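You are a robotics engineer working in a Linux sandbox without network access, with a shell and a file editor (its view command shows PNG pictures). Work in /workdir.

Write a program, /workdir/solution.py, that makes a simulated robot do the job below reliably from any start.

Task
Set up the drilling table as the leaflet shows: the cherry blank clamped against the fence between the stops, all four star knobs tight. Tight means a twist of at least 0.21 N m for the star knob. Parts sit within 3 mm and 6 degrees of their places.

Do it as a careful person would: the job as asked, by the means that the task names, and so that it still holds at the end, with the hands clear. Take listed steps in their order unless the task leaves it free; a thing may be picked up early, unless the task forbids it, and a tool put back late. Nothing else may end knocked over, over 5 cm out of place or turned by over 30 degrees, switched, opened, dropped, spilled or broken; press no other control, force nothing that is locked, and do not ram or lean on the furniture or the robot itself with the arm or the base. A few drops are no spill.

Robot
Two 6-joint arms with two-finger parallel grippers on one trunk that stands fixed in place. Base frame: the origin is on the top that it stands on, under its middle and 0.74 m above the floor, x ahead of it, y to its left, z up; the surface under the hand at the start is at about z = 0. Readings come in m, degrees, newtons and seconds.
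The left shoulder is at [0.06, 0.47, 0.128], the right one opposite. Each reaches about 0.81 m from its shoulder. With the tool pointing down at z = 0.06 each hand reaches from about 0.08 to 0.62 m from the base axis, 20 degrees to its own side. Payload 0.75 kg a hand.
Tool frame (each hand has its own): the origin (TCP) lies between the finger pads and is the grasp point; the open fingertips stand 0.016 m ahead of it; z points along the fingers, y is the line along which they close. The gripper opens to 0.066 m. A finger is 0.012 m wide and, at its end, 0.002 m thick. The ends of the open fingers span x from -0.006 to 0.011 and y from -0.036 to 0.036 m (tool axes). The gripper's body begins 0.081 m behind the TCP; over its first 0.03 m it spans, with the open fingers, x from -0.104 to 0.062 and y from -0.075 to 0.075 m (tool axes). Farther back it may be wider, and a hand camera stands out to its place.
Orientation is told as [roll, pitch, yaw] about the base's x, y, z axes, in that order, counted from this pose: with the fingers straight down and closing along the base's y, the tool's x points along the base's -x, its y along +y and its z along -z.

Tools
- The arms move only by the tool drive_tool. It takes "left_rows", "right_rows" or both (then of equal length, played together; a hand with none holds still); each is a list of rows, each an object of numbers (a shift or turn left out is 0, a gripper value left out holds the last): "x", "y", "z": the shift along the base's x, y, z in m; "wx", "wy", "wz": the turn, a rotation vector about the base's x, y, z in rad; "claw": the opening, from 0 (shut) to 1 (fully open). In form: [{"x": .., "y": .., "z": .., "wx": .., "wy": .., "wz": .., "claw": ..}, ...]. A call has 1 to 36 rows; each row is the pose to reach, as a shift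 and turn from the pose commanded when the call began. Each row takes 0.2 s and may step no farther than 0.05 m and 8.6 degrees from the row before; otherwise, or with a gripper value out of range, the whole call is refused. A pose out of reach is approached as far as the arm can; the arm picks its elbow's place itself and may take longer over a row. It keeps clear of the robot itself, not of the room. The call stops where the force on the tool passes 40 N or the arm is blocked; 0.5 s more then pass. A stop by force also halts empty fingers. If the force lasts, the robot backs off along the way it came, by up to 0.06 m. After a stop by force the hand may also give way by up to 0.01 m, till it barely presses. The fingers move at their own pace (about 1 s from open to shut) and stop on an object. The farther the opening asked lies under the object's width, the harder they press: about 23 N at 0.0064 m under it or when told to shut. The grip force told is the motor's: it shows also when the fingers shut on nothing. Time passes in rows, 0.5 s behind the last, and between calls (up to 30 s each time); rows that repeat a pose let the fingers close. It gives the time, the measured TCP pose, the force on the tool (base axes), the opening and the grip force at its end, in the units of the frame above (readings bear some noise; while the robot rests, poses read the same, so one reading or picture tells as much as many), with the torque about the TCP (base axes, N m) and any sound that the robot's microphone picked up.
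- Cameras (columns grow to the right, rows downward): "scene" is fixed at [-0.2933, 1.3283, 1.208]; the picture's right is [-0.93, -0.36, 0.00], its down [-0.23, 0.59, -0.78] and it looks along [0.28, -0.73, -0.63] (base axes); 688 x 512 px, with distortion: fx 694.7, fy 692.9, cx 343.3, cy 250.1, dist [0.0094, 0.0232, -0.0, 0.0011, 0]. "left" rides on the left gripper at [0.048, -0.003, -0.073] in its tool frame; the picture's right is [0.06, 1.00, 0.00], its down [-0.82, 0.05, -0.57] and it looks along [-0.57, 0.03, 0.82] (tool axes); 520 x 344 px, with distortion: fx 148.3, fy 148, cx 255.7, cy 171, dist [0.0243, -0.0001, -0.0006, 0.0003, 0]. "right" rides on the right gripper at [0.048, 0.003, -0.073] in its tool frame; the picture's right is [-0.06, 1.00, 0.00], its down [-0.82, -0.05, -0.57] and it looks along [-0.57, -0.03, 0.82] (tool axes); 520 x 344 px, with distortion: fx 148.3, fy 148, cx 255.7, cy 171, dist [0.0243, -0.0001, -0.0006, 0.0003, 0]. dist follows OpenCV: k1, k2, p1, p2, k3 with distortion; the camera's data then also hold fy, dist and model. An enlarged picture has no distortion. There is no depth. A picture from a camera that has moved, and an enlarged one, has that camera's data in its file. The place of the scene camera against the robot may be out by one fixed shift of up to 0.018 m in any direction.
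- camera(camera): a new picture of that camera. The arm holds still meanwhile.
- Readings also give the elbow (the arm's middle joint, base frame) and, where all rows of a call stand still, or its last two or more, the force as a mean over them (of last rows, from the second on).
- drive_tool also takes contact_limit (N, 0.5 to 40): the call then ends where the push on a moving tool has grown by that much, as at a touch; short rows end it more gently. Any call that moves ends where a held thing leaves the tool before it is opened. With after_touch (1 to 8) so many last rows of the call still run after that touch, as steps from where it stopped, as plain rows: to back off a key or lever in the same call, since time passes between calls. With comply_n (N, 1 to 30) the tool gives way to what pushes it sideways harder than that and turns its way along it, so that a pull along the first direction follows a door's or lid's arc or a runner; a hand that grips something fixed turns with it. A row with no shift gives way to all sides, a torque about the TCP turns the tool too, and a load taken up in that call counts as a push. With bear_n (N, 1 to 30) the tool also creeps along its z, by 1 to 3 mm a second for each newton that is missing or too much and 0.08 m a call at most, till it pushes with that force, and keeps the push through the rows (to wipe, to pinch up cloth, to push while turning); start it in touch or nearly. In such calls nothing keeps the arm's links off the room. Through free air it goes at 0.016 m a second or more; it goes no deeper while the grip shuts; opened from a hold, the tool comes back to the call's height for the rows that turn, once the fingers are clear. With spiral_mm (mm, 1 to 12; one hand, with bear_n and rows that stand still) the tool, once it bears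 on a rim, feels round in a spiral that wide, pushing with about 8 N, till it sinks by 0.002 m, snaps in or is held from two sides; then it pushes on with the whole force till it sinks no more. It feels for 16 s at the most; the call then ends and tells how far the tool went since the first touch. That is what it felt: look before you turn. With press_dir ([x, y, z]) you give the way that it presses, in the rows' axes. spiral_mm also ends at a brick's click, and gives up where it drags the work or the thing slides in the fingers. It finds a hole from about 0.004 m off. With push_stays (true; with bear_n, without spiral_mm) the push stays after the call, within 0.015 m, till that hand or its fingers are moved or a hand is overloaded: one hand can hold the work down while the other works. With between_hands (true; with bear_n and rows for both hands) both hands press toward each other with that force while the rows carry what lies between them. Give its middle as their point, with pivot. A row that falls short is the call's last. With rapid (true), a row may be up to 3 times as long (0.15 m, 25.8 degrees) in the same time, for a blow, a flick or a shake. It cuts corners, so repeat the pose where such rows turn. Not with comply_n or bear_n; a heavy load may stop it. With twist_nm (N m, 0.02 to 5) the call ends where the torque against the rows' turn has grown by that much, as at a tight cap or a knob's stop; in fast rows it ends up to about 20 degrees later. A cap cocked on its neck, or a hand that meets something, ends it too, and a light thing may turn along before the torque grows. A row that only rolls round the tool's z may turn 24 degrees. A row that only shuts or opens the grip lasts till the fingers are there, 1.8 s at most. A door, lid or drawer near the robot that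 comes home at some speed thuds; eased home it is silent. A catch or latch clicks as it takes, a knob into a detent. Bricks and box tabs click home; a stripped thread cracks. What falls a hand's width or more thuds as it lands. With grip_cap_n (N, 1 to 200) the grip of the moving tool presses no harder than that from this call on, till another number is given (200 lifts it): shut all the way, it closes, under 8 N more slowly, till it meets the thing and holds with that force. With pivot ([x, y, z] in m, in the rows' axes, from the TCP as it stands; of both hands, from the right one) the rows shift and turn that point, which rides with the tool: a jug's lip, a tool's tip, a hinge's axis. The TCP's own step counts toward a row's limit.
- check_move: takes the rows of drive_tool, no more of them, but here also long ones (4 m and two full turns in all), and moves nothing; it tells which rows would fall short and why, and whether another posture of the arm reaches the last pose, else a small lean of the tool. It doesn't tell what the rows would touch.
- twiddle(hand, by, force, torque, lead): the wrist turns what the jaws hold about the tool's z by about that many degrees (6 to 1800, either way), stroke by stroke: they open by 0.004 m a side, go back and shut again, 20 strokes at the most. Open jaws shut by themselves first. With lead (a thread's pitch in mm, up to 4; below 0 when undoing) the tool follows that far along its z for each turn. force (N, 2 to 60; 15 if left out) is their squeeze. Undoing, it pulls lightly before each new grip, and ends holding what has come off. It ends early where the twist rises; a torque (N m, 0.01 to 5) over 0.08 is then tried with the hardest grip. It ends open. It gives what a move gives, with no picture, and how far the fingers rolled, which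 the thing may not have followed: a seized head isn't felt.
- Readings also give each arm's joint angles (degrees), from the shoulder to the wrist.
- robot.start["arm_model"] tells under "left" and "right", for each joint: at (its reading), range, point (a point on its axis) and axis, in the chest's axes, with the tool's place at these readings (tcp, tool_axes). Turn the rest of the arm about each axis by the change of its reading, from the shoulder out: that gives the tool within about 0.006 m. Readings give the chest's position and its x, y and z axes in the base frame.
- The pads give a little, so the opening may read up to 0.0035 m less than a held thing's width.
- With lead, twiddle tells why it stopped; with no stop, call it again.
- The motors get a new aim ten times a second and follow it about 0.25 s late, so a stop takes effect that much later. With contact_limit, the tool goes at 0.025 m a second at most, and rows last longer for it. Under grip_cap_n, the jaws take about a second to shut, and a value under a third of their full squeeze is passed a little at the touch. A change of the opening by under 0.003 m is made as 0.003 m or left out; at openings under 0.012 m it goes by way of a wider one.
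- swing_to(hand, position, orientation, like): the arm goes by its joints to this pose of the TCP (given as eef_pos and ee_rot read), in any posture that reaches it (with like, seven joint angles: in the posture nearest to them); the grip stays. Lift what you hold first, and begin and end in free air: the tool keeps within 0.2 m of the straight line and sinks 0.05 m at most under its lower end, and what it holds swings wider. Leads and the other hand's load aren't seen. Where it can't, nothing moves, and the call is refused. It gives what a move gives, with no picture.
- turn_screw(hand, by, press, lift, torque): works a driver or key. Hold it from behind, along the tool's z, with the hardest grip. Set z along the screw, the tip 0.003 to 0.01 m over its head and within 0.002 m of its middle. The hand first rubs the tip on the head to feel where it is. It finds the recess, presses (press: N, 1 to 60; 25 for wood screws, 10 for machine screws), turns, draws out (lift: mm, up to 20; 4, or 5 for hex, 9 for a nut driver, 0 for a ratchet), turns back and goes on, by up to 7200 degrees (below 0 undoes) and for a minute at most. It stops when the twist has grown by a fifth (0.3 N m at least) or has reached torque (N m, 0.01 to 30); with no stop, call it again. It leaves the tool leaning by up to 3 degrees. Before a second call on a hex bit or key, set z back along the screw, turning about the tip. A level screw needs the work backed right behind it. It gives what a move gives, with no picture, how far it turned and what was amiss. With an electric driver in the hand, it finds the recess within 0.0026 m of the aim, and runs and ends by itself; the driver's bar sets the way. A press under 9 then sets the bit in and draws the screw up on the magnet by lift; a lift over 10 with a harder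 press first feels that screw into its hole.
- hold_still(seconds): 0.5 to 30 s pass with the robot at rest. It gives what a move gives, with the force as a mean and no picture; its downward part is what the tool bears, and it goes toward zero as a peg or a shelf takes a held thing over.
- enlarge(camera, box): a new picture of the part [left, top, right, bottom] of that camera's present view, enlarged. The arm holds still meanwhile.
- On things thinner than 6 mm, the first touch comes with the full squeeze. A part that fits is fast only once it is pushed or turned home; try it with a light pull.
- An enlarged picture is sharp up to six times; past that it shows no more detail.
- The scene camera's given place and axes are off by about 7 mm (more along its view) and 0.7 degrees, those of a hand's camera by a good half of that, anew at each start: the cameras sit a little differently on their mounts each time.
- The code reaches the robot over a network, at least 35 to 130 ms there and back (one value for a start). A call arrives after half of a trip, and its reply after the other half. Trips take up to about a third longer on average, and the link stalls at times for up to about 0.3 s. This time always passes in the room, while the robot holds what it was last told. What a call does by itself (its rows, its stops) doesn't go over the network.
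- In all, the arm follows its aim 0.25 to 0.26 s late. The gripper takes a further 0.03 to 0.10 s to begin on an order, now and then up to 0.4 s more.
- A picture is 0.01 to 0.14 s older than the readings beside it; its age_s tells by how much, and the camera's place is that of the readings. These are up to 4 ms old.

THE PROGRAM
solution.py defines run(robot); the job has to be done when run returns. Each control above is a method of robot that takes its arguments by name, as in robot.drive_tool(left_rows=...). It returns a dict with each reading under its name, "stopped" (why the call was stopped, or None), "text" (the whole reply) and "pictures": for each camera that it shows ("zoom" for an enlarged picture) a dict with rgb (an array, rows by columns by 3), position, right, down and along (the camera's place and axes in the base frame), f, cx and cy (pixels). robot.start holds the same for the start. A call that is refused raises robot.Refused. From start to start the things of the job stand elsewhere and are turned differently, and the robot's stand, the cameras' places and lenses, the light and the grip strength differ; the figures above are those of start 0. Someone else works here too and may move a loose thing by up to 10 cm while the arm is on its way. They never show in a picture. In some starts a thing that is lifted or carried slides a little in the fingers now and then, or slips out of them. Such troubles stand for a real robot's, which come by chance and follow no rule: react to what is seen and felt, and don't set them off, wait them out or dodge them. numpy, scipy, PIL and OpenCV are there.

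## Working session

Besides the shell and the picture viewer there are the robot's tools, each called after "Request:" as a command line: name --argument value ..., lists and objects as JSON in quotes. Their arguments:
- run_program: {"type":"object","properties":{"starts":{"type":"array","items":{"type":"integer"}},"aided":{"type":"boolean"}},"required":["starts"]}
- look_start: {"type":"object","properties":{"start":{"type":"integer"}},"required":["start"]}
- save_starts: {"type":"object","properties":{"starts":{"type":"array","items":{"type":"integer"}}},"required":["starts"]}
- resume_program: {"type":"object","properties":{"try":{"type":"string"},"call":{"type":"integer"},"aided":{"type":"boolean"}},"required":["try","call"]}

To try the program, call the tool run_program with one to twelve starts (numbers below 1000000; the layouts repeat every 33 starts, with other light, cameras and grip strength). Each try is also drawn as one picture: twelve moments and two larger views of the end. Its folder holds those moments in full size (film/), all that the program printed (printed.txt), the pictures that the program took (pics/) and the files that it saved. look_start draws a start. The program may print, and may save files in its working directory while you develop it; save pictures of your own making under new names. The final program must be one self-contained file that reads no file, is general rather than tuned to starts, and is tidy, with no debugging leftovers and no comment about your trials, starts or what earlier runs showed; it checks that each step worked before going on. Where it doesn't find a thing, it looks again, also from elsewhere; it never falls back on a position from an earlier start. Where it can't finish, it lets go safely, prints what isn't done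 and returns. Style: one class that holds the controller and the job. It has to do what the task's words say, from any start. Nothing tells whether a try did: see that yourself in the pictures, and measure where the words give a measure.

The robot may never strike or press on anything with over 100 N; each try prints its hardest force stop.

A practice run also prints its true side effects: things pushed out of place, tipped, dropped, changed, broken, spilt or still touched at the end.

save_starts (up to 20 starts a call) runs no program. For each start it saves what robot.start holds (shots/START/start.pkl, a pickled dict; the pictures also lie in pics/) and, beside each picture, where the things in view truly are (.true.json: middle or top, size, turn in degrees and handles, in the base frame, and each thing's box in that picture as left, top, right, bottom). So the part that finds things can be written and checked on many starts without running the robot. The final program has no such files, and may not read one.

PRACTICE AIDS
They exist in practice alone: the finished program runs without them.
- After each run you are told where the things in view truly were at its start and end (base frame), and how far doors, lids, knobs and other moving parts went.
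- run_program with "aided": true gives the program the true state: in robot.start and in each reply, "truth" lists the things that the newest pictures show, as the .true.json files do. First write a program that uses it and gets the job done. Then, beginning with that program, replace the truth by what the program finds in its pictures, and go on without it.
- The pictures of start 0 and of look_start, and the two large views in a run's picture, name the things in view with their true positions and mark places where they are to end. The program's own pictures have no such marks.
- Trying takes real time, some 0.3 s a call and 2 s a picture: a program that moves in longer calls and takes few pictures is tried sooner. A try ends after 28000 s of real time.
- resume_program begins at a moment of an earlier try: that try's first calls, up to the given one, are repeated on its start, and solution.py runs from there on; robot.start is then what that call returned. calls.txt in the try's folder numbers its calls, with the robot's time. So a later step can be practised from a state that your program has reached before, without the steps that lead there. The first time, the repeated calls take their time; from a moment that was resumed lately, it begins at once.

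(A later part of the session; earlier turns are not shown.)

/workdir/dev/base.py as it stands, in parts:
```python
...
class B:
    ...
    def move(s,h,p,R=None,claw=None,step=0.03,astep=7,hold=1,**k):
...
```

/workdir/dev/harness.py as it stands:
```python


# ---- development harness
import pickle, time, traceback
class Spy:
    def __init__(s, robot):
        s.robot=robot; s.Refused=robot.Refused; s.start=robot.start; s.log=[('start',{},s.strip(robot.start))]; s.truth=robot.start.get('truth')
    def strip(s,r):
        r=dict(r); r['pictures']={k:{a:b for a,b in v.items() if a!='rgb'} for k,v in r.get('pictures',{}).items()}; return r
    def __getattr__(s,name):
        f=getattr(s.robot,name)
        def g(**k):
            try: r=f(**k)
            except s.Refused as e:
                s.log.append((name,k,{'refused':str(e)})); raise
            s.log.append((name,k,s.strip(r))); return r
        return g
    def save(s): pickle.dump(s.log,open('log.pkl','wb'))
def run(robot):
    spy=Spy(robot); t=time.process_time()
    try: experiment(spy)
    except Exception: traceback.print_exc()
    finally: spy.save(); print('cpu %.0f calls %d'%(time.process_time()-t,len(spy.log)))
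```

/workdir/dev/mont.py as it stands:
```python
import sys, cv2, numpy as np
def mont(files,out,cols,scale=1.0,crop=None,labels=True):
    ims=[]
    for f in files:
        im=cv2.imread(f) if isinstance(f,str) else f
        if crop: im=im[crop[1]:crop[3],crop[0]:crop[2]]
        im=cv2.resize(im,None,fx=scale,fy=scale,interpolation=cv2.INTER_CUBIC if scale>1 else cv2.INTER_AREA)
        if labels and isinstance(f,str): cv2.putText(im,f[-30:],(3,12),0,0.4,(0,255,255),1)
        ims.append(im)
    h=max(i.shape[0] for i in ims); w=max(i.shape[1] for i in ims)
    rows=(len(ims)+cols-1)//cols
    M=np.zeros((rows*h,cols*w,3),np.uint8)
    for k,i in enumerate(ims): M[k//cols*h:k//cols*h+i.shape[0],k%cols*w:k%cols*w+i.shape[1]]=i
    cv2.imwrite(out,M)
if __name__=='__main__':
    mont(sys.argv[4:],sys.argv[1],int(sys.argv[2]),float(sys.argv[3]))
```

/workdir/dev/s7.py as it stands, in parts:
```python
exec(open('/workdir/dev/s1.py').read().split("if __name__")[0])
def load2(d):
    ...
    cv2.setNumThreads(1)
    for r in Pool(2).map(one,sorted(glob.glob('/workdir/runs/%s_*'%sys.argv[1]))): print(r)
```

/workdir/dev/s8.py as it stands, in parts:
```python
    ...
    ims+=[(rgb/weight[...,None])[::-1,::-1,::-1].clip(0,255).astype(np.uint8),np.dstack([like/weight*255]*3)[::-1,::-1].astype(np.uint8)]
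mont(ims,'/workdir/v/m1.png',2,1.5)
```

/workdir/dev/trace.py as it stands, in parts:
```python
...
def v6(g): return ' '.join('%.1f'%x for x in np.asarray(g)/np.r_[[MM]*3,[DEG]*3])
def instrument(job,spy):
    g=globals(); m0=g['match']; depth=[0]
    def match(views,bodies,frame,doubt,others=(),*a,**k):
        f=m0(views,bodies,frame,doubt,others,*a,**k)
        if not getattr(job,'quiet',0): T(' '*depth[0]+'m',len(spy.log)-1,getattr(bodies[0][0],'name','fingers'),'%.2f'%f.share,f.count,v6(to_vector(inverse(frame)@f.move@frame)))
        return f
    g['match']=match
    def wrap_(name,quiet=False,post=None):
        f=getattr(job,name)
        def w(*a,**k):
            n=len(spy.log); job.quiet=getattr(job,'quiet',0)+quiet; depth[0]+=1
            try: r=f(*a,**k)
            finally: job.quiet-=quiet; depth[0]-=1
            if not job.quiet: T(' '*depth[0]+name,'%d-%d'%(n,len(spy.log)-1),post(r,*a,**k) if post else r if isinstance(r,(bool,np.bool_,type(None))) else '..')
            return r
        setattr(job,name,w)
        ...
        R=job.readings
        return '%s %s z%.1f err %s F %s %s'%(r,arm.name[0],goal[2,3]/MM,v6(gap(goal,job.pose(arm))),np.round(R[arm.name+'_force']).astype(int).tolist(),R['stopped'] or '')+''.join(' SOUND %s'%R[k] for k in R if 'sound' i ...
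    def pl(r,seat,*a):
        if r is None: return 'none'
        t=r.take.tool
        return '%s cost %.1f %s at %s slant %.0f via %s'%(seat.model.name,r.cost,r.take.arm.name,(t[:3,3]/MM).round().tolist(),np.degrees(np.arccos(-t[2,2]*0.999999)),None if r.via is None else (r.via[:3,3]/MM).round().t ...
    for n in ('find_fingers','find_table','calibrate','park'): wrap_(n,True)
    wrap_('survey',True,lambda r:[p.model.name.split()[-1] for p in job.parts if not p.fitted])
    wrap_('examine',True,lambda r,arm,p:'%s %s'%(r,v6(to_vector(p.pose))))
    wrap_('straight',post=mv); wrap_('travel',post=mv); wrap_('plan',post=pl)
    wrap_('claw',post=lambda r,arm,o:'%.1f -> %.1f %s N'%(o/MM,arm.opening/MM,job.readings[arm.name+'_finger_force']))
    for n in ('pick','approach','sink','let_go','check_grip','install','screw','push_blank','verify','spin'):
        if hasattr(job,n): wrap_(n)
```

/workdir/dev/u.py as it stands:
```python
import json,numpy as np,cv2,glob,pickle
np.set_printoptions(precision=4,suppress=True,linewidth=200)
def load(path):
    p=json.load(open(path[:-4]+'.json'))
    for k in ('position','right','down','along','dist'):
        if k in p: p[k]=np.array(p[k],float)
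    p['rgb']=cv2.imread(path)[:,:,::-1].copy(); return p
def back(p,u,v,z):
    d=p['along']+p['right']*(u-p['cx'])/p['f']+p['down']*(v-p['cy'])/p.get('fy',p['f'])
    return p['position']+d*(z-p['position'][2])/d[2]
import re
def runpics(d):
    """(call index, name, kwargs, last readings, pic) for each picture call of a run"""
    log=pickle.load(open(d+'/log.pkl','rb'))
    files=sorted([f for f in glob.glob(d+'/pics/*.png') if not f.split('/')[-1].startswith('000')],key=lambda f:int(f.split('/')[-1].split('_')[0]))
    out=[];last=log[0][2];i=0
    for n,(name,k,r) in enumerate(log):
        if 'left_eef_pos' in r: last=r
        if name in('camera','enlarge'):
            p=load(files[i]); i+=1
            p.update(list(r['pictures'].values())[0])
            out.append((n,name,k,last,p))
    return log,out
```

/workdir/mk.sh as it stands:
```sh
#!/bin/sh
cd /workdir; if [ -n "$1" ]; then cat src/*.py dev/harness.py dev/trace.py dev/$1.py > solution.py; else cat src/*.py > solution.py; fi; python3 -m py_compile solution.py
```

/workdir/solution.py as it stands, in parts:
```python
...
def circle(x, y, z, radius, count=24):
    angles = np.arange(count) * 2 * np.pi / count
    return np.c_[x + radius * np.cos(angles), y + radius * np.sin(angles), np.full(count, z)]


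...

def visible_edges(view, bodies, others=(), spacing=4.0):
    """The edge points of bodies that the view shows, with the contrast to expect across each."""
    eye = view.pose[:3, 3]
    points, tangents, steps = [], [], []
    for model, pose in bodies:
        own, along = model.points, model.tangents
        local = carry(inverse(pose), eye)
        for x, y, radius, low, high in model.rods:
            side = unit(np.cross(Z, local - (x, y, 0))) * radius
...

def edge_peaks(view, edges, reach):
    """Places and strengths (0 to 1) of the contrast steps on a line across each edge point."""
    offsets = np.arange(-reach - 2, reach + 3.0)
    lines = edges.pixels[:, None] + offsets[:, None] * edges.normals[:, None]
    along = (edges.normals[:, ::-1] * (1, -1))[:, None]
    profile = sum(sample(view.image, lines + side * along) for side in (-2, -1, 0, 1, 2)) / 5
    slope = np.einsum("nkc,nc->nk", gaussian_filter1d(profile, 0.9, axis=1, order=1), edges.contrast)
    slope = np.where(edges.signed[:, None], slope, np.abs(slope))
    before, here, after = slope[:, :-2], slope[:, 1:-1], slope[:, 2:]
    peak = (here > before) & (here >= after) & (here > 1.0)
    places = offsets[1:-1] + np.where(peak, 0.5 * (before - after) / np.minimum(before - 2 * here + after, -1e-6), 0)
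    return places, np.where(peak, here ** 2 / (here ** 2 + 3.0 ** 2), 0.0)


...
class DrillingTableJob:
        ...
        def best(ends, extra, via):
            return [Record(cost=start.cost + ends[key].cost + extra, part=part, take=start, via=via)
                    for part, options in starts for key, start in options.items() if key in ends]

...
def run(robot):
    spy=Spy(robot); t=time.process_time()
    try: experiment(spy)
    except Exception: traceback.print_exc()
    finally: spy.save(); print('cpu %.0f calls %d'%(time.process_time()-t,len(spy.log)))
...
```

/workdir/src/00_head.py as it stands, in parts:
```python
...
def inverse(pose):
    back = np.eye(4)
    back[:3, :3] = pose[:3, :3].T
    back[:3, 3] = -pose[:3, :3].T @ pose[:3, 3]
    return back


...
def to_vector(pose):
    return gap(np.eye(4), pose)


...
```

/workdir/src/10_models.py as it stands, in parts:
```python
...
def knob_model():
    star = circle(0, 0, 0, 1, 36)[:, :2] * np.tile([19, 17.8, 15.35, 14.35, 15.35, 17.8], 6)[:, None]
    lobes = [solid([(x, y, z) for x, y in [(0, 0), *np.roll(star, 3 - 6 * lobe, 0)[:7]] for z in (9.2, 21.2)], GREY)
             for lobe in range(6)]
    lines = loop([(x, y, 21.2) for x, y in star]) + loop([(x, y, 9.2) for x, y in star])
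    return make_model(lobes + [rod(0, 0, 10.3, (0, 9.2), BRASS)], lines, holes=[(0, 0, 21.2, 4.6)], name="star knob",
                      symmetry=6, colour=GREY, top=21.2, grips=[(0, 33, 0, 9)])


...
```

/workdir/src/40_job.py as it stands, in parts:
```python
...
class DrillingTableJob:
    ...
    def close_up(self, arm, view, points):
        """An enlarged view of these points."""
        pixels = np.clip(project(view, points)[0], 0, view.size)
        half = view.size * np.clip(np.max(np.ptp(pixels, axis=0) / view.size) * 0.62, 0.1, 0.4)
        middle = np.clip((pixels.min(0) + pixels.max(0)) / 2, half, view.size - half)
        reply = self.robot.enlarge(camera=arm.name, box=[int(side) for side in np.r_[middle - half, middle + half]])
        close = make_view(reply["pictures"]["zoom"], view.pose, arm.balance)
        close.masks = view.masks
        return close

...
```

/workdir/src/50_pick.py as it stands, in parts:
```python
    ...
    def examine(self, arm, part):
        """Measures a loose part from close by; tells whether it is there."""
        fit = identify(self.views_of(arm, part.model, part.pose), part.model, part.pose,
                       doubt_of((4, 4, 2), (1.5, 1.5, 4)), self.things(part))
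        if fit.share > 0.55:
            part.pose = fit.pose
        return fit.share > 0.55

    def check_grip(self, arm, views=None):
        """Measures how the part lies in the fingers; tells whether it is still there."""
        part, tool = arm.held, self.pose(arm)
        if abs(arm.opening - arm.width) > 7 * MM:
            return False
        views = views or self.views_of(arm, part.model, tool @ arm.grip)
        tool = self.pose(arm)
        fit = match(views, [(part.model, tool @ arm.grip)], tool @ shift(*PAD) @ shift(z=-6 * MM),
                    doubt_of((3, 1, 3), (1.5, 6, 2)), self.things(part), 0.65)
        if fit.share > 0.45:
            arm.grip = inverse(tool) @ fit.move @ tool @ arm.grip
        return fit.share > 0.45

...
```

Request:
run_program --starts '[1]' --aided true

```text
start 1: the program ran to its end; ended at 1320 s after 664 calls; force stops 0; side effects: none; picture: runs/015_start1/film.png
truly, at the start (base frame, m): drilling table middle [0.395, 0.06, 0.044], turned -90.0 degrees; backer insert middle [0.471, 0.479, 0.009], turned -173.0 degrees; maple fence middle [0.219, 0.014, 0.029], turned 87.0 degrees; cherry rail blank middle [0.392, 0.282, 0.01], turned -5.0 degrees; stop block middle [0.058, 0.266, 0.029], turned -43.0 degrees; walnut riser middle [0.166, -0.265, 0.015], turned 69.0 degrees; hold-down arm middle [0.382, -0.373, 0.008], turned 173.0 degrees; stop block middle [0.355, 0.536, 0.029], turned 101.0 degrees; walnut riser middle [0.477, -0.192, 0.015], turned -73.0 degrees; hold-down arm middle [0.578, -0.235, 0.008], turned -154.0 degrees; star knob middle [0.244, -0.255, 0.011], turned -60.0 degrees; star knob middle [0.271, -0.41, 0.011], turned 87.0 degrees; star knob middle [0.328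, -0.268, 0.011], turned -150.0 degrees; star knob middle [0.247, -0.321, 0.011], turned -19.0 degrees; drilling table leaflet middle [0.686, 0.14, 0.133], turned -95.0 degrees
truly, at the end (base frame, m): drilling table middle [0.395, 0.06, 0.044], turned -90.0 degrees; backer insert middle [0.471, 0.479, 0.009], turned -173.0 degrees; maple fence middle [0.464, 0.061, 0.059], turned 90.0 degrees; cherry rail blank middle [0.392, 0.282, 0.01], turned -5.0 degrees; stop block middle [0.058, 0.266, 0.029], turned -43.0 degrees; walnut riser middle [0.35, -0.01, 0.04], turned 90.0 degrees; hold-down arm middle [0.378, -0.01, 0.057], turned -90.0 degrees; stop block middle [0.355, 0.536, 0.029], turned 101.0 degrees; walnut riser middle [0.477, -0.192, 0.015], turned -73.0 degrees; hold-down arm middle [0.578, -0.235, 0.008], turned -154.0 degrees; star knob middle [0.244, -0.255, 0.011], turned -60.0 degrees; star knob middle [0.271, -0.41, 0.011], turned 87.0 degrees; star knob middle [0.328, -0.268, 0.011], turned -150.0 degrees; star knob middle [0.247, -0.321, 0.011], turned -19.0 degrees
cpu 220 calls 665
```

```bash
cd /workdir && grep -v "^ *straight" runs/015_start1/trace.txt | sed -n 7,75p | cut -c1-200
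```

```text
survey 41-77 ['fence', 'blank', 'block', 'block', 'arm', 'arm', 'insert', 'riser', 'riser', 'knob', 'knob', 'knob', 'knob']
plan 78-77 maple fence cost 4.3 left at [210.0, 11.0, 39.0] slant 12 via None
 travel 78-78 True l z83.9 err 1.5 2.3 -3.6 0.4 0.0 0.2 F [1, -1, 5] 
 examine 79-80 True 210.8 13.0 0.9 -1.2 0.2 176.5
 claw 83-83 0.0 -> 39.8 24.7 N
  m 86 maple fence 0.81 258 1.8 0.3 -1.8 0.3 -0.7 -0.0
 check_grip 85-86 True
pick 78-86 True
 travel 87-87 True l z133.3 err -1.1 -1.7 7.9 -1.0 -0.1 -0.2 F [13, -13, 1] 
  m 89 drilling table 0.92 289 -1.0 0.7 -0.5 -0.0 -0.1 0.0
  m 89 maple fence 0.73 256 -0.2 -0.1 0.1 0.1 0.1 0.0
 check_grip 88-89 True
  m 92 drilling table 0.92 314 0.1 -0.1 -0.2 -0.0 0.0 -0.0
  m 92 maple fence 0.73 255 0.1 -0.1 -0.1 0.0 0.0 -0.0
 check_grip 91-92 True
approach 87-93 ..
sink 94-103 True
 m 105 drilling table 0.85 391 0.3 -0.1 0.8 -0.0 -0.2 -0.1
 m 105 maple fence 0.71 254 -0.4 -0.0 0.1 0.1 0.4 0.0
check_grip 104-105 True
HELD -0.7 0.6 1.0 0.3 -0.2 -0.3
 claw 107-107 50.0 -> 49.7 0.1 N
let_go 106-108 None
examine 109-110 True 455.3 59.7 30.4 -0.2 -0.2 179.9
LEFT -0.9 0.5 0.4 0.1 -0.2 -0.1
plan 111-110 star knob cost 4.9 right at [319.0, -270.0, 26.0] slant 18 via None
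  park 111-111 None
 travel 111-112 True r z59.7 err 1.0 1.6 1.9 -0.4 0.4 0.4 F [2, 0, 5] 
 examine 113-114 False 319.0 -269.2 0.4 0.4 0.4 30.9
 survey 115-151 ['blank', 'block', 'block', 'arm', 'arm', 'insert', 'riser', 'riser', 'knob', 'knob', 'knob', 'knob']
pick 111-151 False
plan 152-151 star knob cost 4.9 right at [319.0, -270.0, 26.0] slant 18 via None
  park 152-152 None
 travel 152-153 True r z59.8 err 0.3 1.9 1.2 -0.2 0.2 0.5 F [2, 0, 5] 
 examine 154-155 False 319.3 -269.8 0.5 0.3 0.3 30.9
 survey 156-192 ['blank', 'block', 'block', 'arm', 'arm', 'insert', 'riser', 'riser', 'knob', 'knob', 'knob', 'knob']
pick 152-192 False
plan 193-192 star knob cost 4.9 right at [319.0, -270.0, 26.0] slant 18 via None
  park 193-193 None
 travel 193-194 True r z60.3 err -0.9 4.2 0.3 -0.2 0.2 1.0 F [2, 1, 5] 
 examine 195-196 False 319.5 -269.6 1.0 0.3 0.4 32.2
 survey 197-233 ['blank', 'block', 'block', 'arm', 'arm', 'insert', 'riser', 'riser', 'knob', 'knob', 'knob', 'knob']
pick 193-233 False
plan 234-233 star knob cost 4.9 right at [319.0, -270.0, 26.0] slant 18 via None
  park 234-234 None
 travel 234-235 True r z59.8 err 2.4 2.2 -1.0 -0.2 0.2 0.4 F [2, 2, 6] 
 examine 236-237 False 319.1 -269.6 0.6 0.3 0.4 30.7
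 survey 238-274 ['blank', 'block', 'block', 'arm', 'arm', 'insert', 'riser', 'riser', 'knob', 'knob', 'knob', 'knob']
pick 234-274 False
plan 275-274 star knob cost 4.9 right at [319.0, -270.0, 26.0] slant 18 via None
  park 275-275 None
 travel 275-276 True r z59.9 err 1.1 1.4 -0.1 -0.6 0.1 0.6 F [1, 0, 5] 
 examine 277-278 False 319.1 -269.3 0.6 0.4 0.4 30.6
 survey 279-315 ['blank', 'block', 'block', 'arm', 'arm', 'insert', 'riser', 'riser', 'knob', 'knob', 'knob', 'knob']
pick 275-315 False
plan 316-315 star knob cost 4.9 right at [319.0, -270.0, 26.0] slant 18 via None
  park 316-316 None
 travel 316-317 True r z59.7 err 0.7 4.0 2.6 -0.4 0.3 0.2 F [2, 1, 5] 
 examine 318-319 False 319.0 -269.8 0.4 0.4 0.4 31.1
 survey 320-356 ['blank', 'block', 'block', 'arm', 'arm', 'insert', 'riser', 'riser', 'knob', 'knob', 'knob', 'knob']
pick 316-356 False
plan 357-356 walnut riser cost 1.3 right at [157.0, -263.0, 27.0] slant 1 via None
  park 357-357 None
 travel 357-358 True r z67.7 err -1.5 3.4 0.1 -0.3 0.4 0.4 F [0, 0, 6] 
 examine 359-360 True 156.2 -265.3 0.3 0.0 -0.3 159.3
 claw 363-363 0.0 -> 39.6 24.9 N
  m 366 walnut riser 0.58 403 -0.8 0.3 1.3 -0.1 0.1 -0.1
 check_grip 365-366 True
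pick 357-366 True
```

```bash
cd /workdir && cat > dev/replay.py <<'E'
import sys,glob,os; sys.path.insert(0,'/workdir/dev')
from u import *
from mont import mont
import time
class End(BaseException): pass
class Replay:
    class Refused(Exception): pass
    def __init__(s,d):
        s.d=d; s.log0=pickle.load(open(d+'/log.pkl','rb')); s.i=0; s.log=s.log0[:1]
        fs=sorted([f for f in glob.glob(d+'/pics/*.png')],key=lambda f:int(f.split('/')[-1].split('_')[0]))
        s.start=s.log0[0][2]; rest=[f for f in fs if not f.split('/')[-1].startswith('000')]
        need=[n for n,(name,k,r) in enumerate(s.log0) if n and r.get('pictures')]
        s.files=dict(zip(need[::-1],rest[::-1])) if len(rest)>=len(need) else dict(zip(need,rest))
    def __getattr__(s,name):
        def g(**k):
            s.i+=1
            if s.i>=len(s.log0): raise End('log ended')
            n,kk,r=s.log0[s.i]; s.log.append(s.log0[s.i])
            if n!=name: raise End(f'diverged at {s.i}: {name} vs {n}')
            if 'refused' in r: raise s.Refused(r['refused'])
            if s.i in s.files:
                r=dict(r); c=list(r['pictures'])[0]; r['pictures']={c:dict(r['pictures'][c],rgb=cv2.imread(s.files[s.i])[:,:,::-1].copy())}
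            return r
        return g
def load_run(d,current=False):
    ns={'__name__':'prog'}; f='/workdir/solution.py' if current else d+'/solution.py'
    exec(compile(open(f).read(),f,'exec'),ns); return ns
def drawer(ns):
    def draw(view,bodies=(),others=(),scale=1,gamma=0.7,im=None,text=None):
        if im is None: im=cv2.resize((255*np.clip(view.rgb[:,:,::-1]/255,0,1)**gamma).astype(np.uint8),None,fx=scale,fy=scale,interpolation=cv2.INTER_CUBIC)
        if bodies:
            e=ns['visible_edges'](view,bodies,others)
            if len(e.points):
                pl,st=ns['edge_peaks'](view,e,3); v=(st*np.exp(-.5*(pl/.8)**2)).max(1)
                for p,x in zip(e.pixels,v): cv2.circle(im,tuple(int(round(a*16)) for a in (p+.5)*scale-.5),14,(0,255,0) if x>.3 else (0,0,255),-1,cv2.LINE_AA,4)
        if text: cv2.putText(im,text,(3,14),0,0.5,(0,255,255),1)
        return im
    return draw
def matches(d,lo=0,hi=10**9,names=None,current=False):
    """replays a run and draws the best match() of each model at each call between lo and hi"""
    ns=load_run(d,current); R=Replay(d); draw=drawer(ns); m0=ns['match']; best={}
    def match(views,bodies,frame,doubt,others=(),*a,**k):
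        if R.i>hi: raise End('hi')
        f=m0(views,bodies,frame,doubt,others,*a,**k); nm=getattr(bodies[0][0],'name','fingers')
        if R.i>=lo and (names is None or any(n in nm for n in names)) and f.share>best.get((R.i,nm),(-1,))[0]:
            t=f'{R.i} {nm} {f.share:.2f} n{f.count}'
            best[R.i,nm]=(f.share,[draw(v,[(m,f.move@p) for m,p in bodies],others,text=t) for v in views])
        return f
    ns['match']=match
    try: ns['experiment'](R) if 'experiment' in ns else ns['run'](R)
    except End as e: print(e)
    return [im for k in best for im in best[k][1]]
if __name__=='__main__':
    os.chdir('/tmp')
    ims=matches('/workdir/runs/'+sys.argv[1],int(sys.argv[2]),int(sys.argv[3]),sys.argv[4].split(',') if len(sys.argv)>4 else None)
    if ims: mont(ims[:12],'/workdir/v/m1.png',2 if len(ims)<5 else 3 if len(ims)<10 else 4,1.3 if len(ims)<3 else 1.0 if len(ims)<10 else 0.85)
E
python3 dev/replay.py 015_start1 113 114
```

```text
hi
```

View /workdir/v/m1.png

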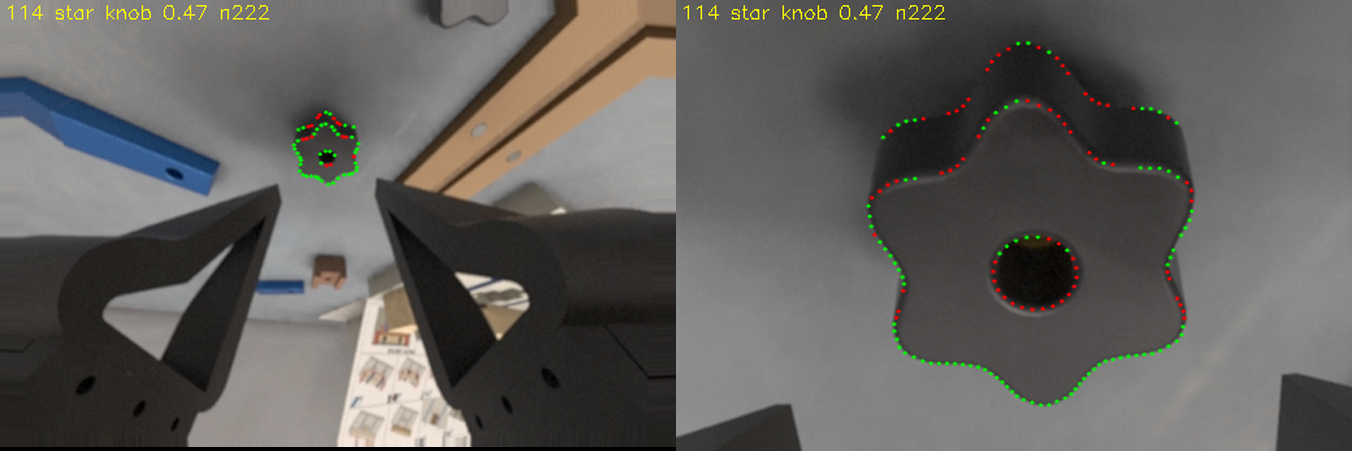

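```bash
cd /workdir && sed -i 's/0.62, 0.1, 0.4)/0.62, 0.18, 0.4)/' src/40_job.py && sed -i 's/holes=\[(0, 0, 21.2, 4.6)\]/holes=[(0, 0, 21.2, 4.8)]/' src/10_models.py && sed -i 's/fit.share > 0.55/fit.share > 0.45/; s/        if fit.share > 0.45:\n            arm.grip/XX/' src/50_pick.py && python3 - <<'E'
p='/workdir/src/50_pick.py'; s=open(p).read()
s=s.replace('''        if fit.share > 0.45:
            arm.grip = inverse(tool) @ fit.move @ tool @ arm.grip
        return fit.share > 0.45''','''        if fit.share > 0.35:
            arm.grip = inverse(tool) @ fit.move @ tool @ arm.grip
        return fit.share > 0.35''')
open(p,'w').write(s)
p='/workdir/dev/trace.py'; s=open(p).read()
s=s.replace("    g['match']=match\n","""    g['match']=match; i0=g['identify']; last=[None]
    def identify(*a,**k): last[0]=i0(*a,**k); return last[0]
    g['identify']=identify
""").replace("'%s %s'%(r,v6(to_vector(p.pose)))","'%s %s %.2f %s'%(r,p.model.name,last[0].share,v6(to_vector(p.pose)))")
open(p,'w').write(s)
E
./mk.sh x4
```

```text
(no output)
```

Request:
run_program --starts '[1]' --aided true

```text
start 1: the program ran to its end; ended at 575 s after 270 calls; force stops 0; side effects: none; picture: runs/016_start1/film.png
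truly, at the start (base frame, m): drilling table middle [0.395, 0.06, 0.044], turned -90.0 degrees; backer insert middle [0.471, 0.479, 0.009], turned -173.0 degrees; maple fence middle [0.219, 0.014, 0.029], turned 87.0 degrees; cherry rail blank middle [0.392, 0.282, 0.01], turned -5.0 degrees; stop block middle [0.058, 0.266, 0.029], turned -43.0 degrees; walnut riser middle [0.166, -0.265, 0.015], turned 69.0 degrees; hold-down arm middle [0.382, -0.373, 0.008], turned 173.0 degrees; stop block middle [0.355, 0.536, 0.029], turned 101.0 degrees; walnut riser middle [0.477, -0.192, 0.015], turned -73.0 degrees; hold-down arm middle [0.578, -0.235, 0.008], turned -154.0 degrees; star knob middle [0.244, -0.255, 0.011], turned -60.0 degrees; star knob middle [0.271, -0.41, 0.011], turned 87.0 degrees; star knob middle [0.328, -0.268, 0.011], turned -150.0 degrees; star knob middle [0.247, -0.321, 0.011], turned -19.0 degrees; drilling table leaflet middle [0.686, 0.14, 0.133], turned -95.0 degrees
truly, at the end (base frame, m): drilling table middle [0.392, 0.056, 0.044], turned -91.0 degrees; backer insert middle [0.471, 0.479, 0.009], turned -173.0 degrees; maple fence middle [0.462, 0.054, 0.059], turned 88.0 degrees; cherry rail blank middle [0.392, 0.282, 0.01], turned -5.0 degrees; stop block middle [0.058, 0.266, 0.029], turned -43.0 degrees; walnut riser middle [0.346, -0.014, 0.04], turned 89.0 degrees; hold-down arm middle [0.372, -0.014, 0.057], turned -91.0 degrees; stop block middle [0.355, 0.536, 0.029], turned 101.0 degrees; walnut riser middle [0.477, -0.192, 0.015], turned -73.0 degrees; hold-down arm middle [0.578, -0.235, 0.008], turned -154.0 degrees; star knob middle [0.244, -0.255, 0.011], turned -60.0 degrees; star knob middle [0.345, -0.013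, 0.083], turned -31.0 degrees; star knob middle [0.329, -0.269, 0.011], turned -149.0 degrees; star knob middle [0.46, -0.016, 0.093], turned -138.0 degrees
cpu 47 calls 271
```

```bash
cd /workdir && awk '/plan.*star knob/{p=1} /plan.*riser/{p=0} p' runs/016_start1/trace.txt | cut -c1-330
```

```text
plan 113-112 star knob cost 5.0 right at [237.0, -322.0, 26.0] slant 18 via None
  park 113-113 None
 travel 113-114 True r z60.0 err 0.9 1.8 1.9 -0.2 0.4 0.5 F [1, 0, 8] 
 examine 115-116 True star knob 0.61 236.6 -321.5 1.5 -0.0 1.0 100.7
 straight 117-117 True r z48.8 err -0.2 -1.8 -1.6 -0.3 -0.2 -0.3 F [2, 0, 7] 
 straight 118-118 True r z26.9 err -0.5 -0.5 -0.1 0.3 0.2 0.0 F [1, 2, 7] 
 claw 119-119 0.0 -> 37.0 25.2 N
 straight 120-120 True r z61.9 err -0.5 0.0 0.4 -0.4 0.2 0.0 F [1, 0, -11] 
  m 122 star knob 0.60 220 -0.1 0.2 1.2 -0.0 -0.5 -0.1
 check_grip 121-122 True
pick 113-122 True
 travel 123-123 True r z122.6 err 0.7 0.6 10.7 0.6 -0.8 0.0 F [-2, -2, -1] 
  m 125 drilling table 0.82 424 0.1 -0.6 0.6 -0.2 0.0 -0.1
  m 125 star knob 0.63 219 0.0 0.1 0.1 -0.3 0.3 -0.0
 check_grip 124-125 True
 straight 126-126 True r z119.8 err 2.8 4.2 -5.0 0.4 -0.1 0.0 F [-2, -3, 6] 
  m 128 drilling table 0.80 385 -0.3 -0.1 0.3 -0.1 -0.2 -0.1
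  m 128 star knob 0.58 216 -0.3 0.1 -0.3 0.2 7.0 -0.3
 check_grip 127-128 True
 straight 129-129 True r z119.2 err -1.0 -0.7 -7.2 -0.9 0.6 0.2 F [18, 21, 0] 
approach 123-129 ..
straight 130-130 True r z105.0 err -1.5 -0.9 4.5 0.3 -0.2 -0.1 F [17, 20, 2] 
knob at -1.4 -0.8 8.5 0.3 -0.2 -0.1
straight 131-131 True r z102.5 err -1.4 -0.9 6.8 0.5 -0.4 0.0 F [-3, -3, 11] 
knob at -1.2 -0.7 8.3 0.5 -0.4 0.0
straight 132-132 True r z102.3 err -1.4 -0.9 7.0 0.4 -0.4 0.0 F [-8, -10, 4] 
knob at -1.2 -0.8 8.3 0.4 -0.4 0.0
straight 133-133 True r z102.3 err -1.4 -0.9 7.0 0.5 -0.4 0.0 F [-10, -9, 4] 
knob at -1.2 -0.7 8.3 0.5 -0.4 0.0
 m 135 drilling table 0.82 376 0.5 0.2 0.1 0.1 -0.1 0.1
 m 135 star knob 0.60 216 -0.1 0.0 -0.1 0.1 0.8 -0.0
check_grip 134-135 True
knob at -1.0 -0.8 8.6 -0.2 0.2 0.1
straight 136-136 True r z107.5 err -0.0 -0.0 2.0 0.4 -0.3 -0.1 F [12, 14, 12] 
TWIDDLE 283.3 {'stopped': 'the force on the tool changed by as much as was asked; the commanded pose is now the measured one', 'time_s': 283.3, 'fingers rolled': 152.0, 'strokes': 4}
hand at 3.8 6.8 6.4 49.3 51.0 -156.4 0.066
m 139 drilling table 0.79 432 -5.8 1.0 -3.0 -0.2 -0.3 1.2
m 139 star knob 0.73 212 -0.0 0.6 3.4 0.0 0.1 9.3
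m 139 star knob 0.73 212 0.1 0.6 3.4 -0.0 0.1 -5.7
m 139 star knob 0.73 212 0.3 0.5 3.4 -0.0 0.1 -20.7
m 139 star knob 0.73 213 0.4 0.5 3.4 0.1 -0.1 24.3
seen 0.7311576854150331 -0.5 0.4 9.4 0.1 0.0 69.3
truth [{'name': 'star knob', 'centre': [0.461, -0.015, 0.093], 'size': [0.033, 0.038, 0.021], 'yaw': -127.0, 'tilt': 0, 'foot_top_z': [0.082, 0.103]}]
TWIDDLE 310.5 {'stopped': 'the arm has no room for the strokes', 'time_s': 310.5, 'fingers rolled': 3.0, 'strokes': 3}
hand at 6.7 9.3 4.8 47.5 52.9 -156.7 0.0373
m 142 drilling table 0.84 342 -0.4 -0.3 -0.2 -0.2 0.1 0.0
m 142 star knob 0.68 156 0.1 0.1 3.0 -0.4 1.2 8.9
m 142 star knob 0.68 156 0.1 0.1 3.0 -0.3 1.2 -6.1
m 142 star knob 0.68 156 0.2 0.0 3.0 -0.2 1.3 -21.1
m 142 star knob 0.67 157 0.2 0.0 3.0 0.7 1.0 23.9
seen 0.679960177546069 -0.1 -0.0 9.0 -1.1 0.6 8.9
truth [{'name': 'star knob', 'centre': [0.461, -0.015, 0.093], 'size': [0.033, 0.038, 0.021], 'yaw': -127.0, 'tilt': 0, 'foot_top_z': [0.082, 0.103]}]
TWIDDLE 338.8 {'stopped': 'the arm has no room for the strokes', 'time_s': 338.8, 'fingers rolled': 3.0, 'strokes': 3}
hand at 6.4 8.7 3.3 46.5 54.2 -157.6 0.0373
m 145 drilling table 0.84 358 0.0 -0.4 0.0 -0.1 0.1 0.0
m 145 star knob 0.67 158 0.3 -0.1 2.9 -0.2 0.7 8.9
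m 145 star knob 0.67 158 0.2 -0.1 2.9 -0.1 0.8 -6.1
m 145 star knob 0.67 158 0.2 -0.2 2.9 -0.1 0.8 -21.0
m 145 star knob 0.67 158 0.1 -0.2 2.9 0.4 0.5 23.9
seen 0.6742090718806447 0.2 0.0 8.9 -0.6 0.4 8.9
truth [{'name': 'star knob', 'centre': [0.461, -0.015, 0.093], 'size': [0.033, 0.038, 0.021], 'yaw': -127.0, 'tilt': 0, 'foot_top_z': [0.082, 0.103]}]
TWIDDLE 388.4 {'stopped': 'the force on the tool changed by as much as was asked; the commanded pose is now the measured one', 'time_s': 388.4, 'fingers rolled': 2.0, 'strokes': 2}
hand at 2.7 -1.3 -0.6 40.0 57.1 -164.6 0.066
m 148 drilling table 0.84 505 -0.0 -0.3 -0.0 -0.0 -0.1 -0.0
m 148 star knob 0.66 235 0.1 -0.4 2.6 0.7 0.0 8.9
m 148 star knob 0.66 235 -0.0 -0.4 2.6 0.7 -0.0 -6.1
m 148 star knob 0.66 235 -0.1 -0.4 2.6 0.7 -0.1 -21.1
m 148 star knob 0.66 233 -0.2 -0.4 2.6 0.4 -0.6 23.9
seen 0.661412410805958 0.3 -0.2 8.6 0.5 0.5 8.9
truth [{'name': 'star knob', 'centre': [0.461, -0.015, 0.093], 'size': [0.033, 0.038, 0.021], 'yaw': -127.0, 'tilt': 0, 'foot_top_z': [0.082, 0.103]}]
 straight 149-149 True r z94.0 err -0.3 -1.0 -1.3 -0.1 0.0 0.2 F [13, 14, 2] 
 claw 150-150 43.0 -> 51.7 21.9 N
 straight 151-151 False r z131.1 err -5.6 -0.0 -29.3 -0.3 0.6 0.5 F [-2, 0, -7] 
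let_go 149-151 None
examine 152-153 False star knob 0.23 459.2 -11.4 74.2 48.6 31.0 -124.9
LEFT 2.9 -1.5 -0.8 40.1 57.2 -164.6
plan 217-216 star knob cost 0.8 right at [321.0, -267.0, 24.0] slant 0 via None
 travel 217-217 True r z58.7 err -1.4 -3.3 -2.5 -0.1 -0.5 0.1 F [1, 2, 6] 
 examine 218-219 True star knob 0.59 321.1 -265.3 -0.9 -0.1 1.6 31.1
 straight 220-220 True r z46.2 err -0.4 1.9 0.1 0.2 0.3 -0.1 F [-8, -8, -1] 
 straight 221-221 True r z24.0 err 1.1 -2.0 0.5 -0.3 -0.2 -0.1 F [1, 2, 6] 
 claw 222-222 0.0 -> 37.0 24.8 N
 straight 223-223 True r z59.0 err -1.8 3.4 0.7 0.5 0.2 0.1 F [-2, -1, -9] 
  m 225 star knob 0.32 179 0.3 -0.1 -0.4 0.1 -14.9 1.2
 check_grip 224-225 False
 straight 226-226 True r z24.0 err 0.6 -1.4 0.6 -0.3 -0.1 -0.0 F [1, 1, 6] 
 claw 227-227 47.0 -> 46.9 0.0 N
 straight 228-228 True r z58.2 err 0.4 3.2 -0.1 0.2 0.3 0.1 F [0, 0, -8] 
pick 217-228 False
plan 229-228 star knob cost 0.8 right at [264.0, -408.0, 25.0] slant 0 via None
 travel 229-229 True r z59.4 err 1.0 0.5 -0.3 -0.1 -0.5 0.4 F [2, 0, 6] 
 examine 230-231 True star knob 0.59 264.0 -407.2 -2.7 -0.3 2.0 27.4
 straight 232-232 True r z44.4 err -0.7 0.5 0.2 0.2 0.3 -0.3 F [-10, -2, 1] 
 straight 233-233 True r z22.2 err 0.7 -2.2 1.1 -0.1 0.0 -0.3 F [2, 2, 7] 
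 straight 234-234 True r z22.2 err 0.8 -1.3 -1.6 -0.1 0.0 -0.0 F [1, -1, 6] 
 claw 235-235 0.0 -> 37.0 24.7 N
 straight 236-236 True r z57.2 err -1.5 0.1 -0.6 0.1 0.1 0.3 F [0, -2, -9] 
  m 238 star knob 0.59 216 -0.9 -0.4 -0.6 -0.0 0.1 -0.2
 check_grip 237-238 True
pick 229-238 True
 travel 239-239 True r z110.8 err -2.8 0.8 14.0 1.0 -0.4 -0.1 F [8, 14, 4] 
  m 241 drilling table 0.80 424 3.2 0.5 -1.7 -0.2 0.0 0.5
  m 241 star knob 0.60 208 0.1 0.1 -0.0 0.0 -3.6 -0.0
 check_grip 240-241 True
 straight 242-242 True r z107.5 err 0.2 1.4 -5.4 -0.5 0.0 -0.0 F [-12, -20, -1] 
  m 244 drilling table 0.86 364 -0.2 0.3 1.0 0.0 -0.1 0.1
  m 244 star knob 0.55 215 -0.0 -0.1 -0.6 -1.2 3.6 -0.8
 check_grip 243-244 True
 straight 245-245 True r z107.1 err 2.2 0.7 -4.0 -0.7 0.2 -0.2 F [13, 22, 3] 
approach 239-245 ..
straight 246-246 True r z96.2 err 0.3 -1.2 6.8 0.8 -0.7 0.1 F [14, 19, 6] 
knob at 0.5 -0.8 14.2 0.8 -0.7 0.1
straight 247-247 True r z95.9 err -0.9 -1.0 1.2 0.4 -0.2 0.3 F [-12, -17, -2] 
knob at -0.8 -0.8 8.3 0.4 -0.2 0.3
straight 248-248 True r z90.1 err -0.9 -0.9 6.9 0.4 -0.2 0.2 F [-2, -2, 15] 
knob at -0.8 -0.7 8.2 0.4 -0.2 0.2
straight 249-249 True r z90.0 err -0.8 -0.9 7.0 0.4 -0.1 0.2 F [0, 3, 17] 
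knob at -0.7 -0.7 8.2 0.4 -0.1 0.2
 m 251 drilling table 0.85 358 -0.1 -0.0 0.5 0.1 -0.0 0.0
 m 251 star knob 0.50 215 -0.1 0.0 -0.3 -0.5 2.5 0.1
check_grip 250-251 True
knob at -1.3 -1.3 8.9 -1.4 1.7 0.0
straight 252-252 True r z95.3 err -0.1 -0.1 2.0 0.8 -0.5 0.1 F [11, 21, 9] 
TWIDDLE 550.4 {'stopped': 'the force on the tool changed by as much as was asked; the commanded pose is now the measured one', 'time_s': 550.4, 'fingers rolled': 151.0, 'strokes': 3}
hand at -0.5 0.6 48.4 6.4 2.2 -175.0 0.066
m 255 drilling table 0.91 357 0.9 -1.2 0.5 -0.1 -0.2 -0.1
m 255 star knob 0.63 201 0.6 -0.1 2.4 0.1 -2.0 -28.9
m 255 star knob 0.67 201 0.9 -0.3 3.6 0.5 1.4 15.6
m 255 star knob 0.67 201 0.8 -0.5 3.6 0.6 1.4 0.6
m 255 star knob 0.67 201 0.6 -0.7 3.6 0.8 1.3 -14.3
seen 0.6731217268099097 0.4 0.6 9.6 -1.2 1.0 30.6
truth [{'name': 'star knob', 'centre': [0.345, -0.013, 0.083], 'size': [0.033, 0.038, 0.021], 'yaw': -31.0, 'tilt': 0, 'foot_top_z': [0.072, 0.093]}, {'name': 'star knob', 'centre': [0.46, -0.016, 0.093], 'size': [0.033, 0.038, 0.021], 'yaw': -138.0, 'tilt': 0, 'foot_top_z': [0.082, 0.103]}]
TWIDDLE 555.4 {'stopped': 'the jaws are shut, and hold nothing', 'time_s': 555.4, 'fingers rolled': 0.0, 'strokes': 0}
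hand at 0.9 0.4 49.1 6.3 2.9 -175.2 0.0
m 258 drilling table 0.91 267 0.2 -0.1 -0.1 -0.0 0.0 -0.1
m 258 star knob 0.62 157 1.1 -0.3 4.0 0.5 1.8 30.4
m 258 star knob 0.62 157 1.0 -0.6 4.0 0.6 1.7 15.5
m 258 star knob 0.62 157 0.8 -0.8 4.0 0.8 1.7 0.5
m 258 star knob 0.63 157 0.6 -1.0 4.0 0.9 1.6 -14.4
seen 0.6301329734514324 0.7 0.5 10.0 -1.5 1.2 30.6
truth [{'name': 'star knob', 'centre': [0.345, -0.013, 0.083], 'size': [0.033, 0.038, 0.021], 'yaw': -31.0, 'tilt': 0, 'foot_top_z': [0.072, 0.093]}, {'name': 'star knob', 'centre': [0.46, -0.016, 0.093], 'size': [0.033, 0.038, 0.021], 'yaw': -138.0, 'tilt': 0, 'foot_top_z': [0.082, 0.103]}]
TWIDDLE 558.4 {'stopped': 'the jaws are shut, and hold nothing', 'time_s': 558.4, 'fingers rolled': 0.0, 'strokes': 0}
hand at 0.7 -0.0 48.5 6.2 2.9 -175.3 0.0
m 261 drilling table 0.91 270 0.0 -0.1 0.0 -0.1 0.0 -0.0
m 261 star knob 0.62 158 1.1 -0.4 3.9 0.4 1.9 30.4
m 261 star knob 0.63 158 0.9 -0.6 3.9 0.5 1.8 15.5
m 261 star knob 0.63 158 0.7 -0.9 3.8 0.7 1.8 0.6
m 261 star knob 0.63 158 0.4 -1.0 3.9 0.8 1.8 -14.4
seen 0.6279526245126876 0.8 0.4 9.9 -1.7 1.1 30.6
truth [{'name': 'star knob', 'centre': [0.345, -0.013, 0.083], 'size': [0.033, 0.038, 0.021], 'yaw': -31.0, 'tilt': 0, 'foot_top_z': [0.072, 0.093]}, {'name': 'star knob', 'centre': [0.46, -0.016, 0.093], 'size': [0.033, 0.038, 0.021], 'yaw': -138.0, 'tilt': 0, 'foot_top_z': [0.082, 0.103]}]
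TWIDDLE 561.4 {'stopped': 'the jaws are shut, and hold nothing', 'time_s': 561.4, 'fingers rolled': 0.0, 'strokes': 0}
hand at 0.5 -0.4 47.8 6.1 2.7 -175.3 0.0
m 264 drilling table 0.90 270 -0.3 -0.0 0.4 -0.1 -0.1 -0.0
m 264 star knob 0.62 154 1.1 -0.4 3.8 -0.8 1.7 -29.3
m 264 star knob 0.61 158 1.0 -0.6 3.8 0.6 1.7 15.4
m 264 star knob 0.61 158 0.7 -0.9 3.8 0.8 1.7 0.5
m 264 star knob 0.61 158 0.5 -1.0 3.8 0.9 1.6 -14.4
seen 0.6180124619914582 0.8 0.4 9.8 -1.9 0.2 -29.3
truth [{'name': 'star knob', 'centre': [0.345, -0.013, 0.083], 'size': [0.033, 0.038, 0.021], 'yaw': -31.0, 'tilt': 0, 'foot_top_z': [0.072, 0.093]}, {'name': 'star knob', 'centre': [0.46, -0.016, 0.093], 'size': [0.033, 0.038, 0.021], 'yaw': -138.0, 'tilt': 0, 'foot_top_z': [0.082, 0.103]}]
 straight 265-265 True r z136.6 err -0.0 -0.1 -0.1 0.0 0.0 0.0 F [3, 5, 3] 
 claw 266-266 43.0 -> 42.6 0.2 N
 straight 267-267 True r z172.3 err -2.0 -0.3 -5.2 -0.4 0.4 0.1 F [-12, -22, -8] 
let_go 265-267 None
examine 268-269 False star knob 0.20 342.0 -10.0 113.2 5.2 -0.4 -115.4
LEFT 0.6 -0.2 48.2 6.0 2.8 -175.3
park 270-270 None
```

```bash
cd /workdir; ls; ls src dev runs; wc -l src/*; cat mk.sh
```

```text
__pycache__
dev
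mk.sh
pics
runs
shots
solution.py
src
start0
v
dev:
a1.py
a2.py
base.py
c1.pkl
c1.py
c2.py
c3.py
c4.py
c5.pkl
c5.py
c6.py
c7.py
cov.py
e1.py
e2.py
e3.py
e4.py
e5.py
e6.py
f1.py
f2.py
geo.py
harness.py
k1.py
k2.py
k3.py
kin.py
lib.py
mont.py
new.py
old_head.py
old_vision.py
plot.py
replay.py
s1.py
s2.py
s3.pkl
s3.py
s4.py
s5.py
s6.py
s7.py
s8.py
s9.py
t1.py
trace.py
u.py
x1.py
x2.py
x3.py
x4.py

runs:
003_start0
004_start0
005_start0
006_start0
007_start0
008_start0
008_start7
008_start9
009_start0
010_start0
010_start7
011_start0
011_start17
011_start5
012_start1
012_start12
012_start13
012_start17
012_start22
012_start3
012_start31
012_start5
012_start7
013_start17
013_start22
013_start3
013_start31
013_start5
013_start7
014_start0
015_start1
016_start1

src:
00_head.py
10_models.py
20_vision.py
25_spot.py
30_arm.py
40_job.py
50_pick.py
  111 src/00_head.py
  189 src/10_models.py
  227 src/20_vision.py
  107 src/25_spot.py
  164 src/30_arm.py
  288 src/40_job.py
  147 src/50_pick.py
 1233 total
#!/bin/sh
cd /workdir; if [ -n "$1" ]; then cat src/*.py dev/harness.py dev/trace.py dev/$1.py > solution.py; else cat src/*.py > solution.py; fi; python3 -m py_compile solution.py
```

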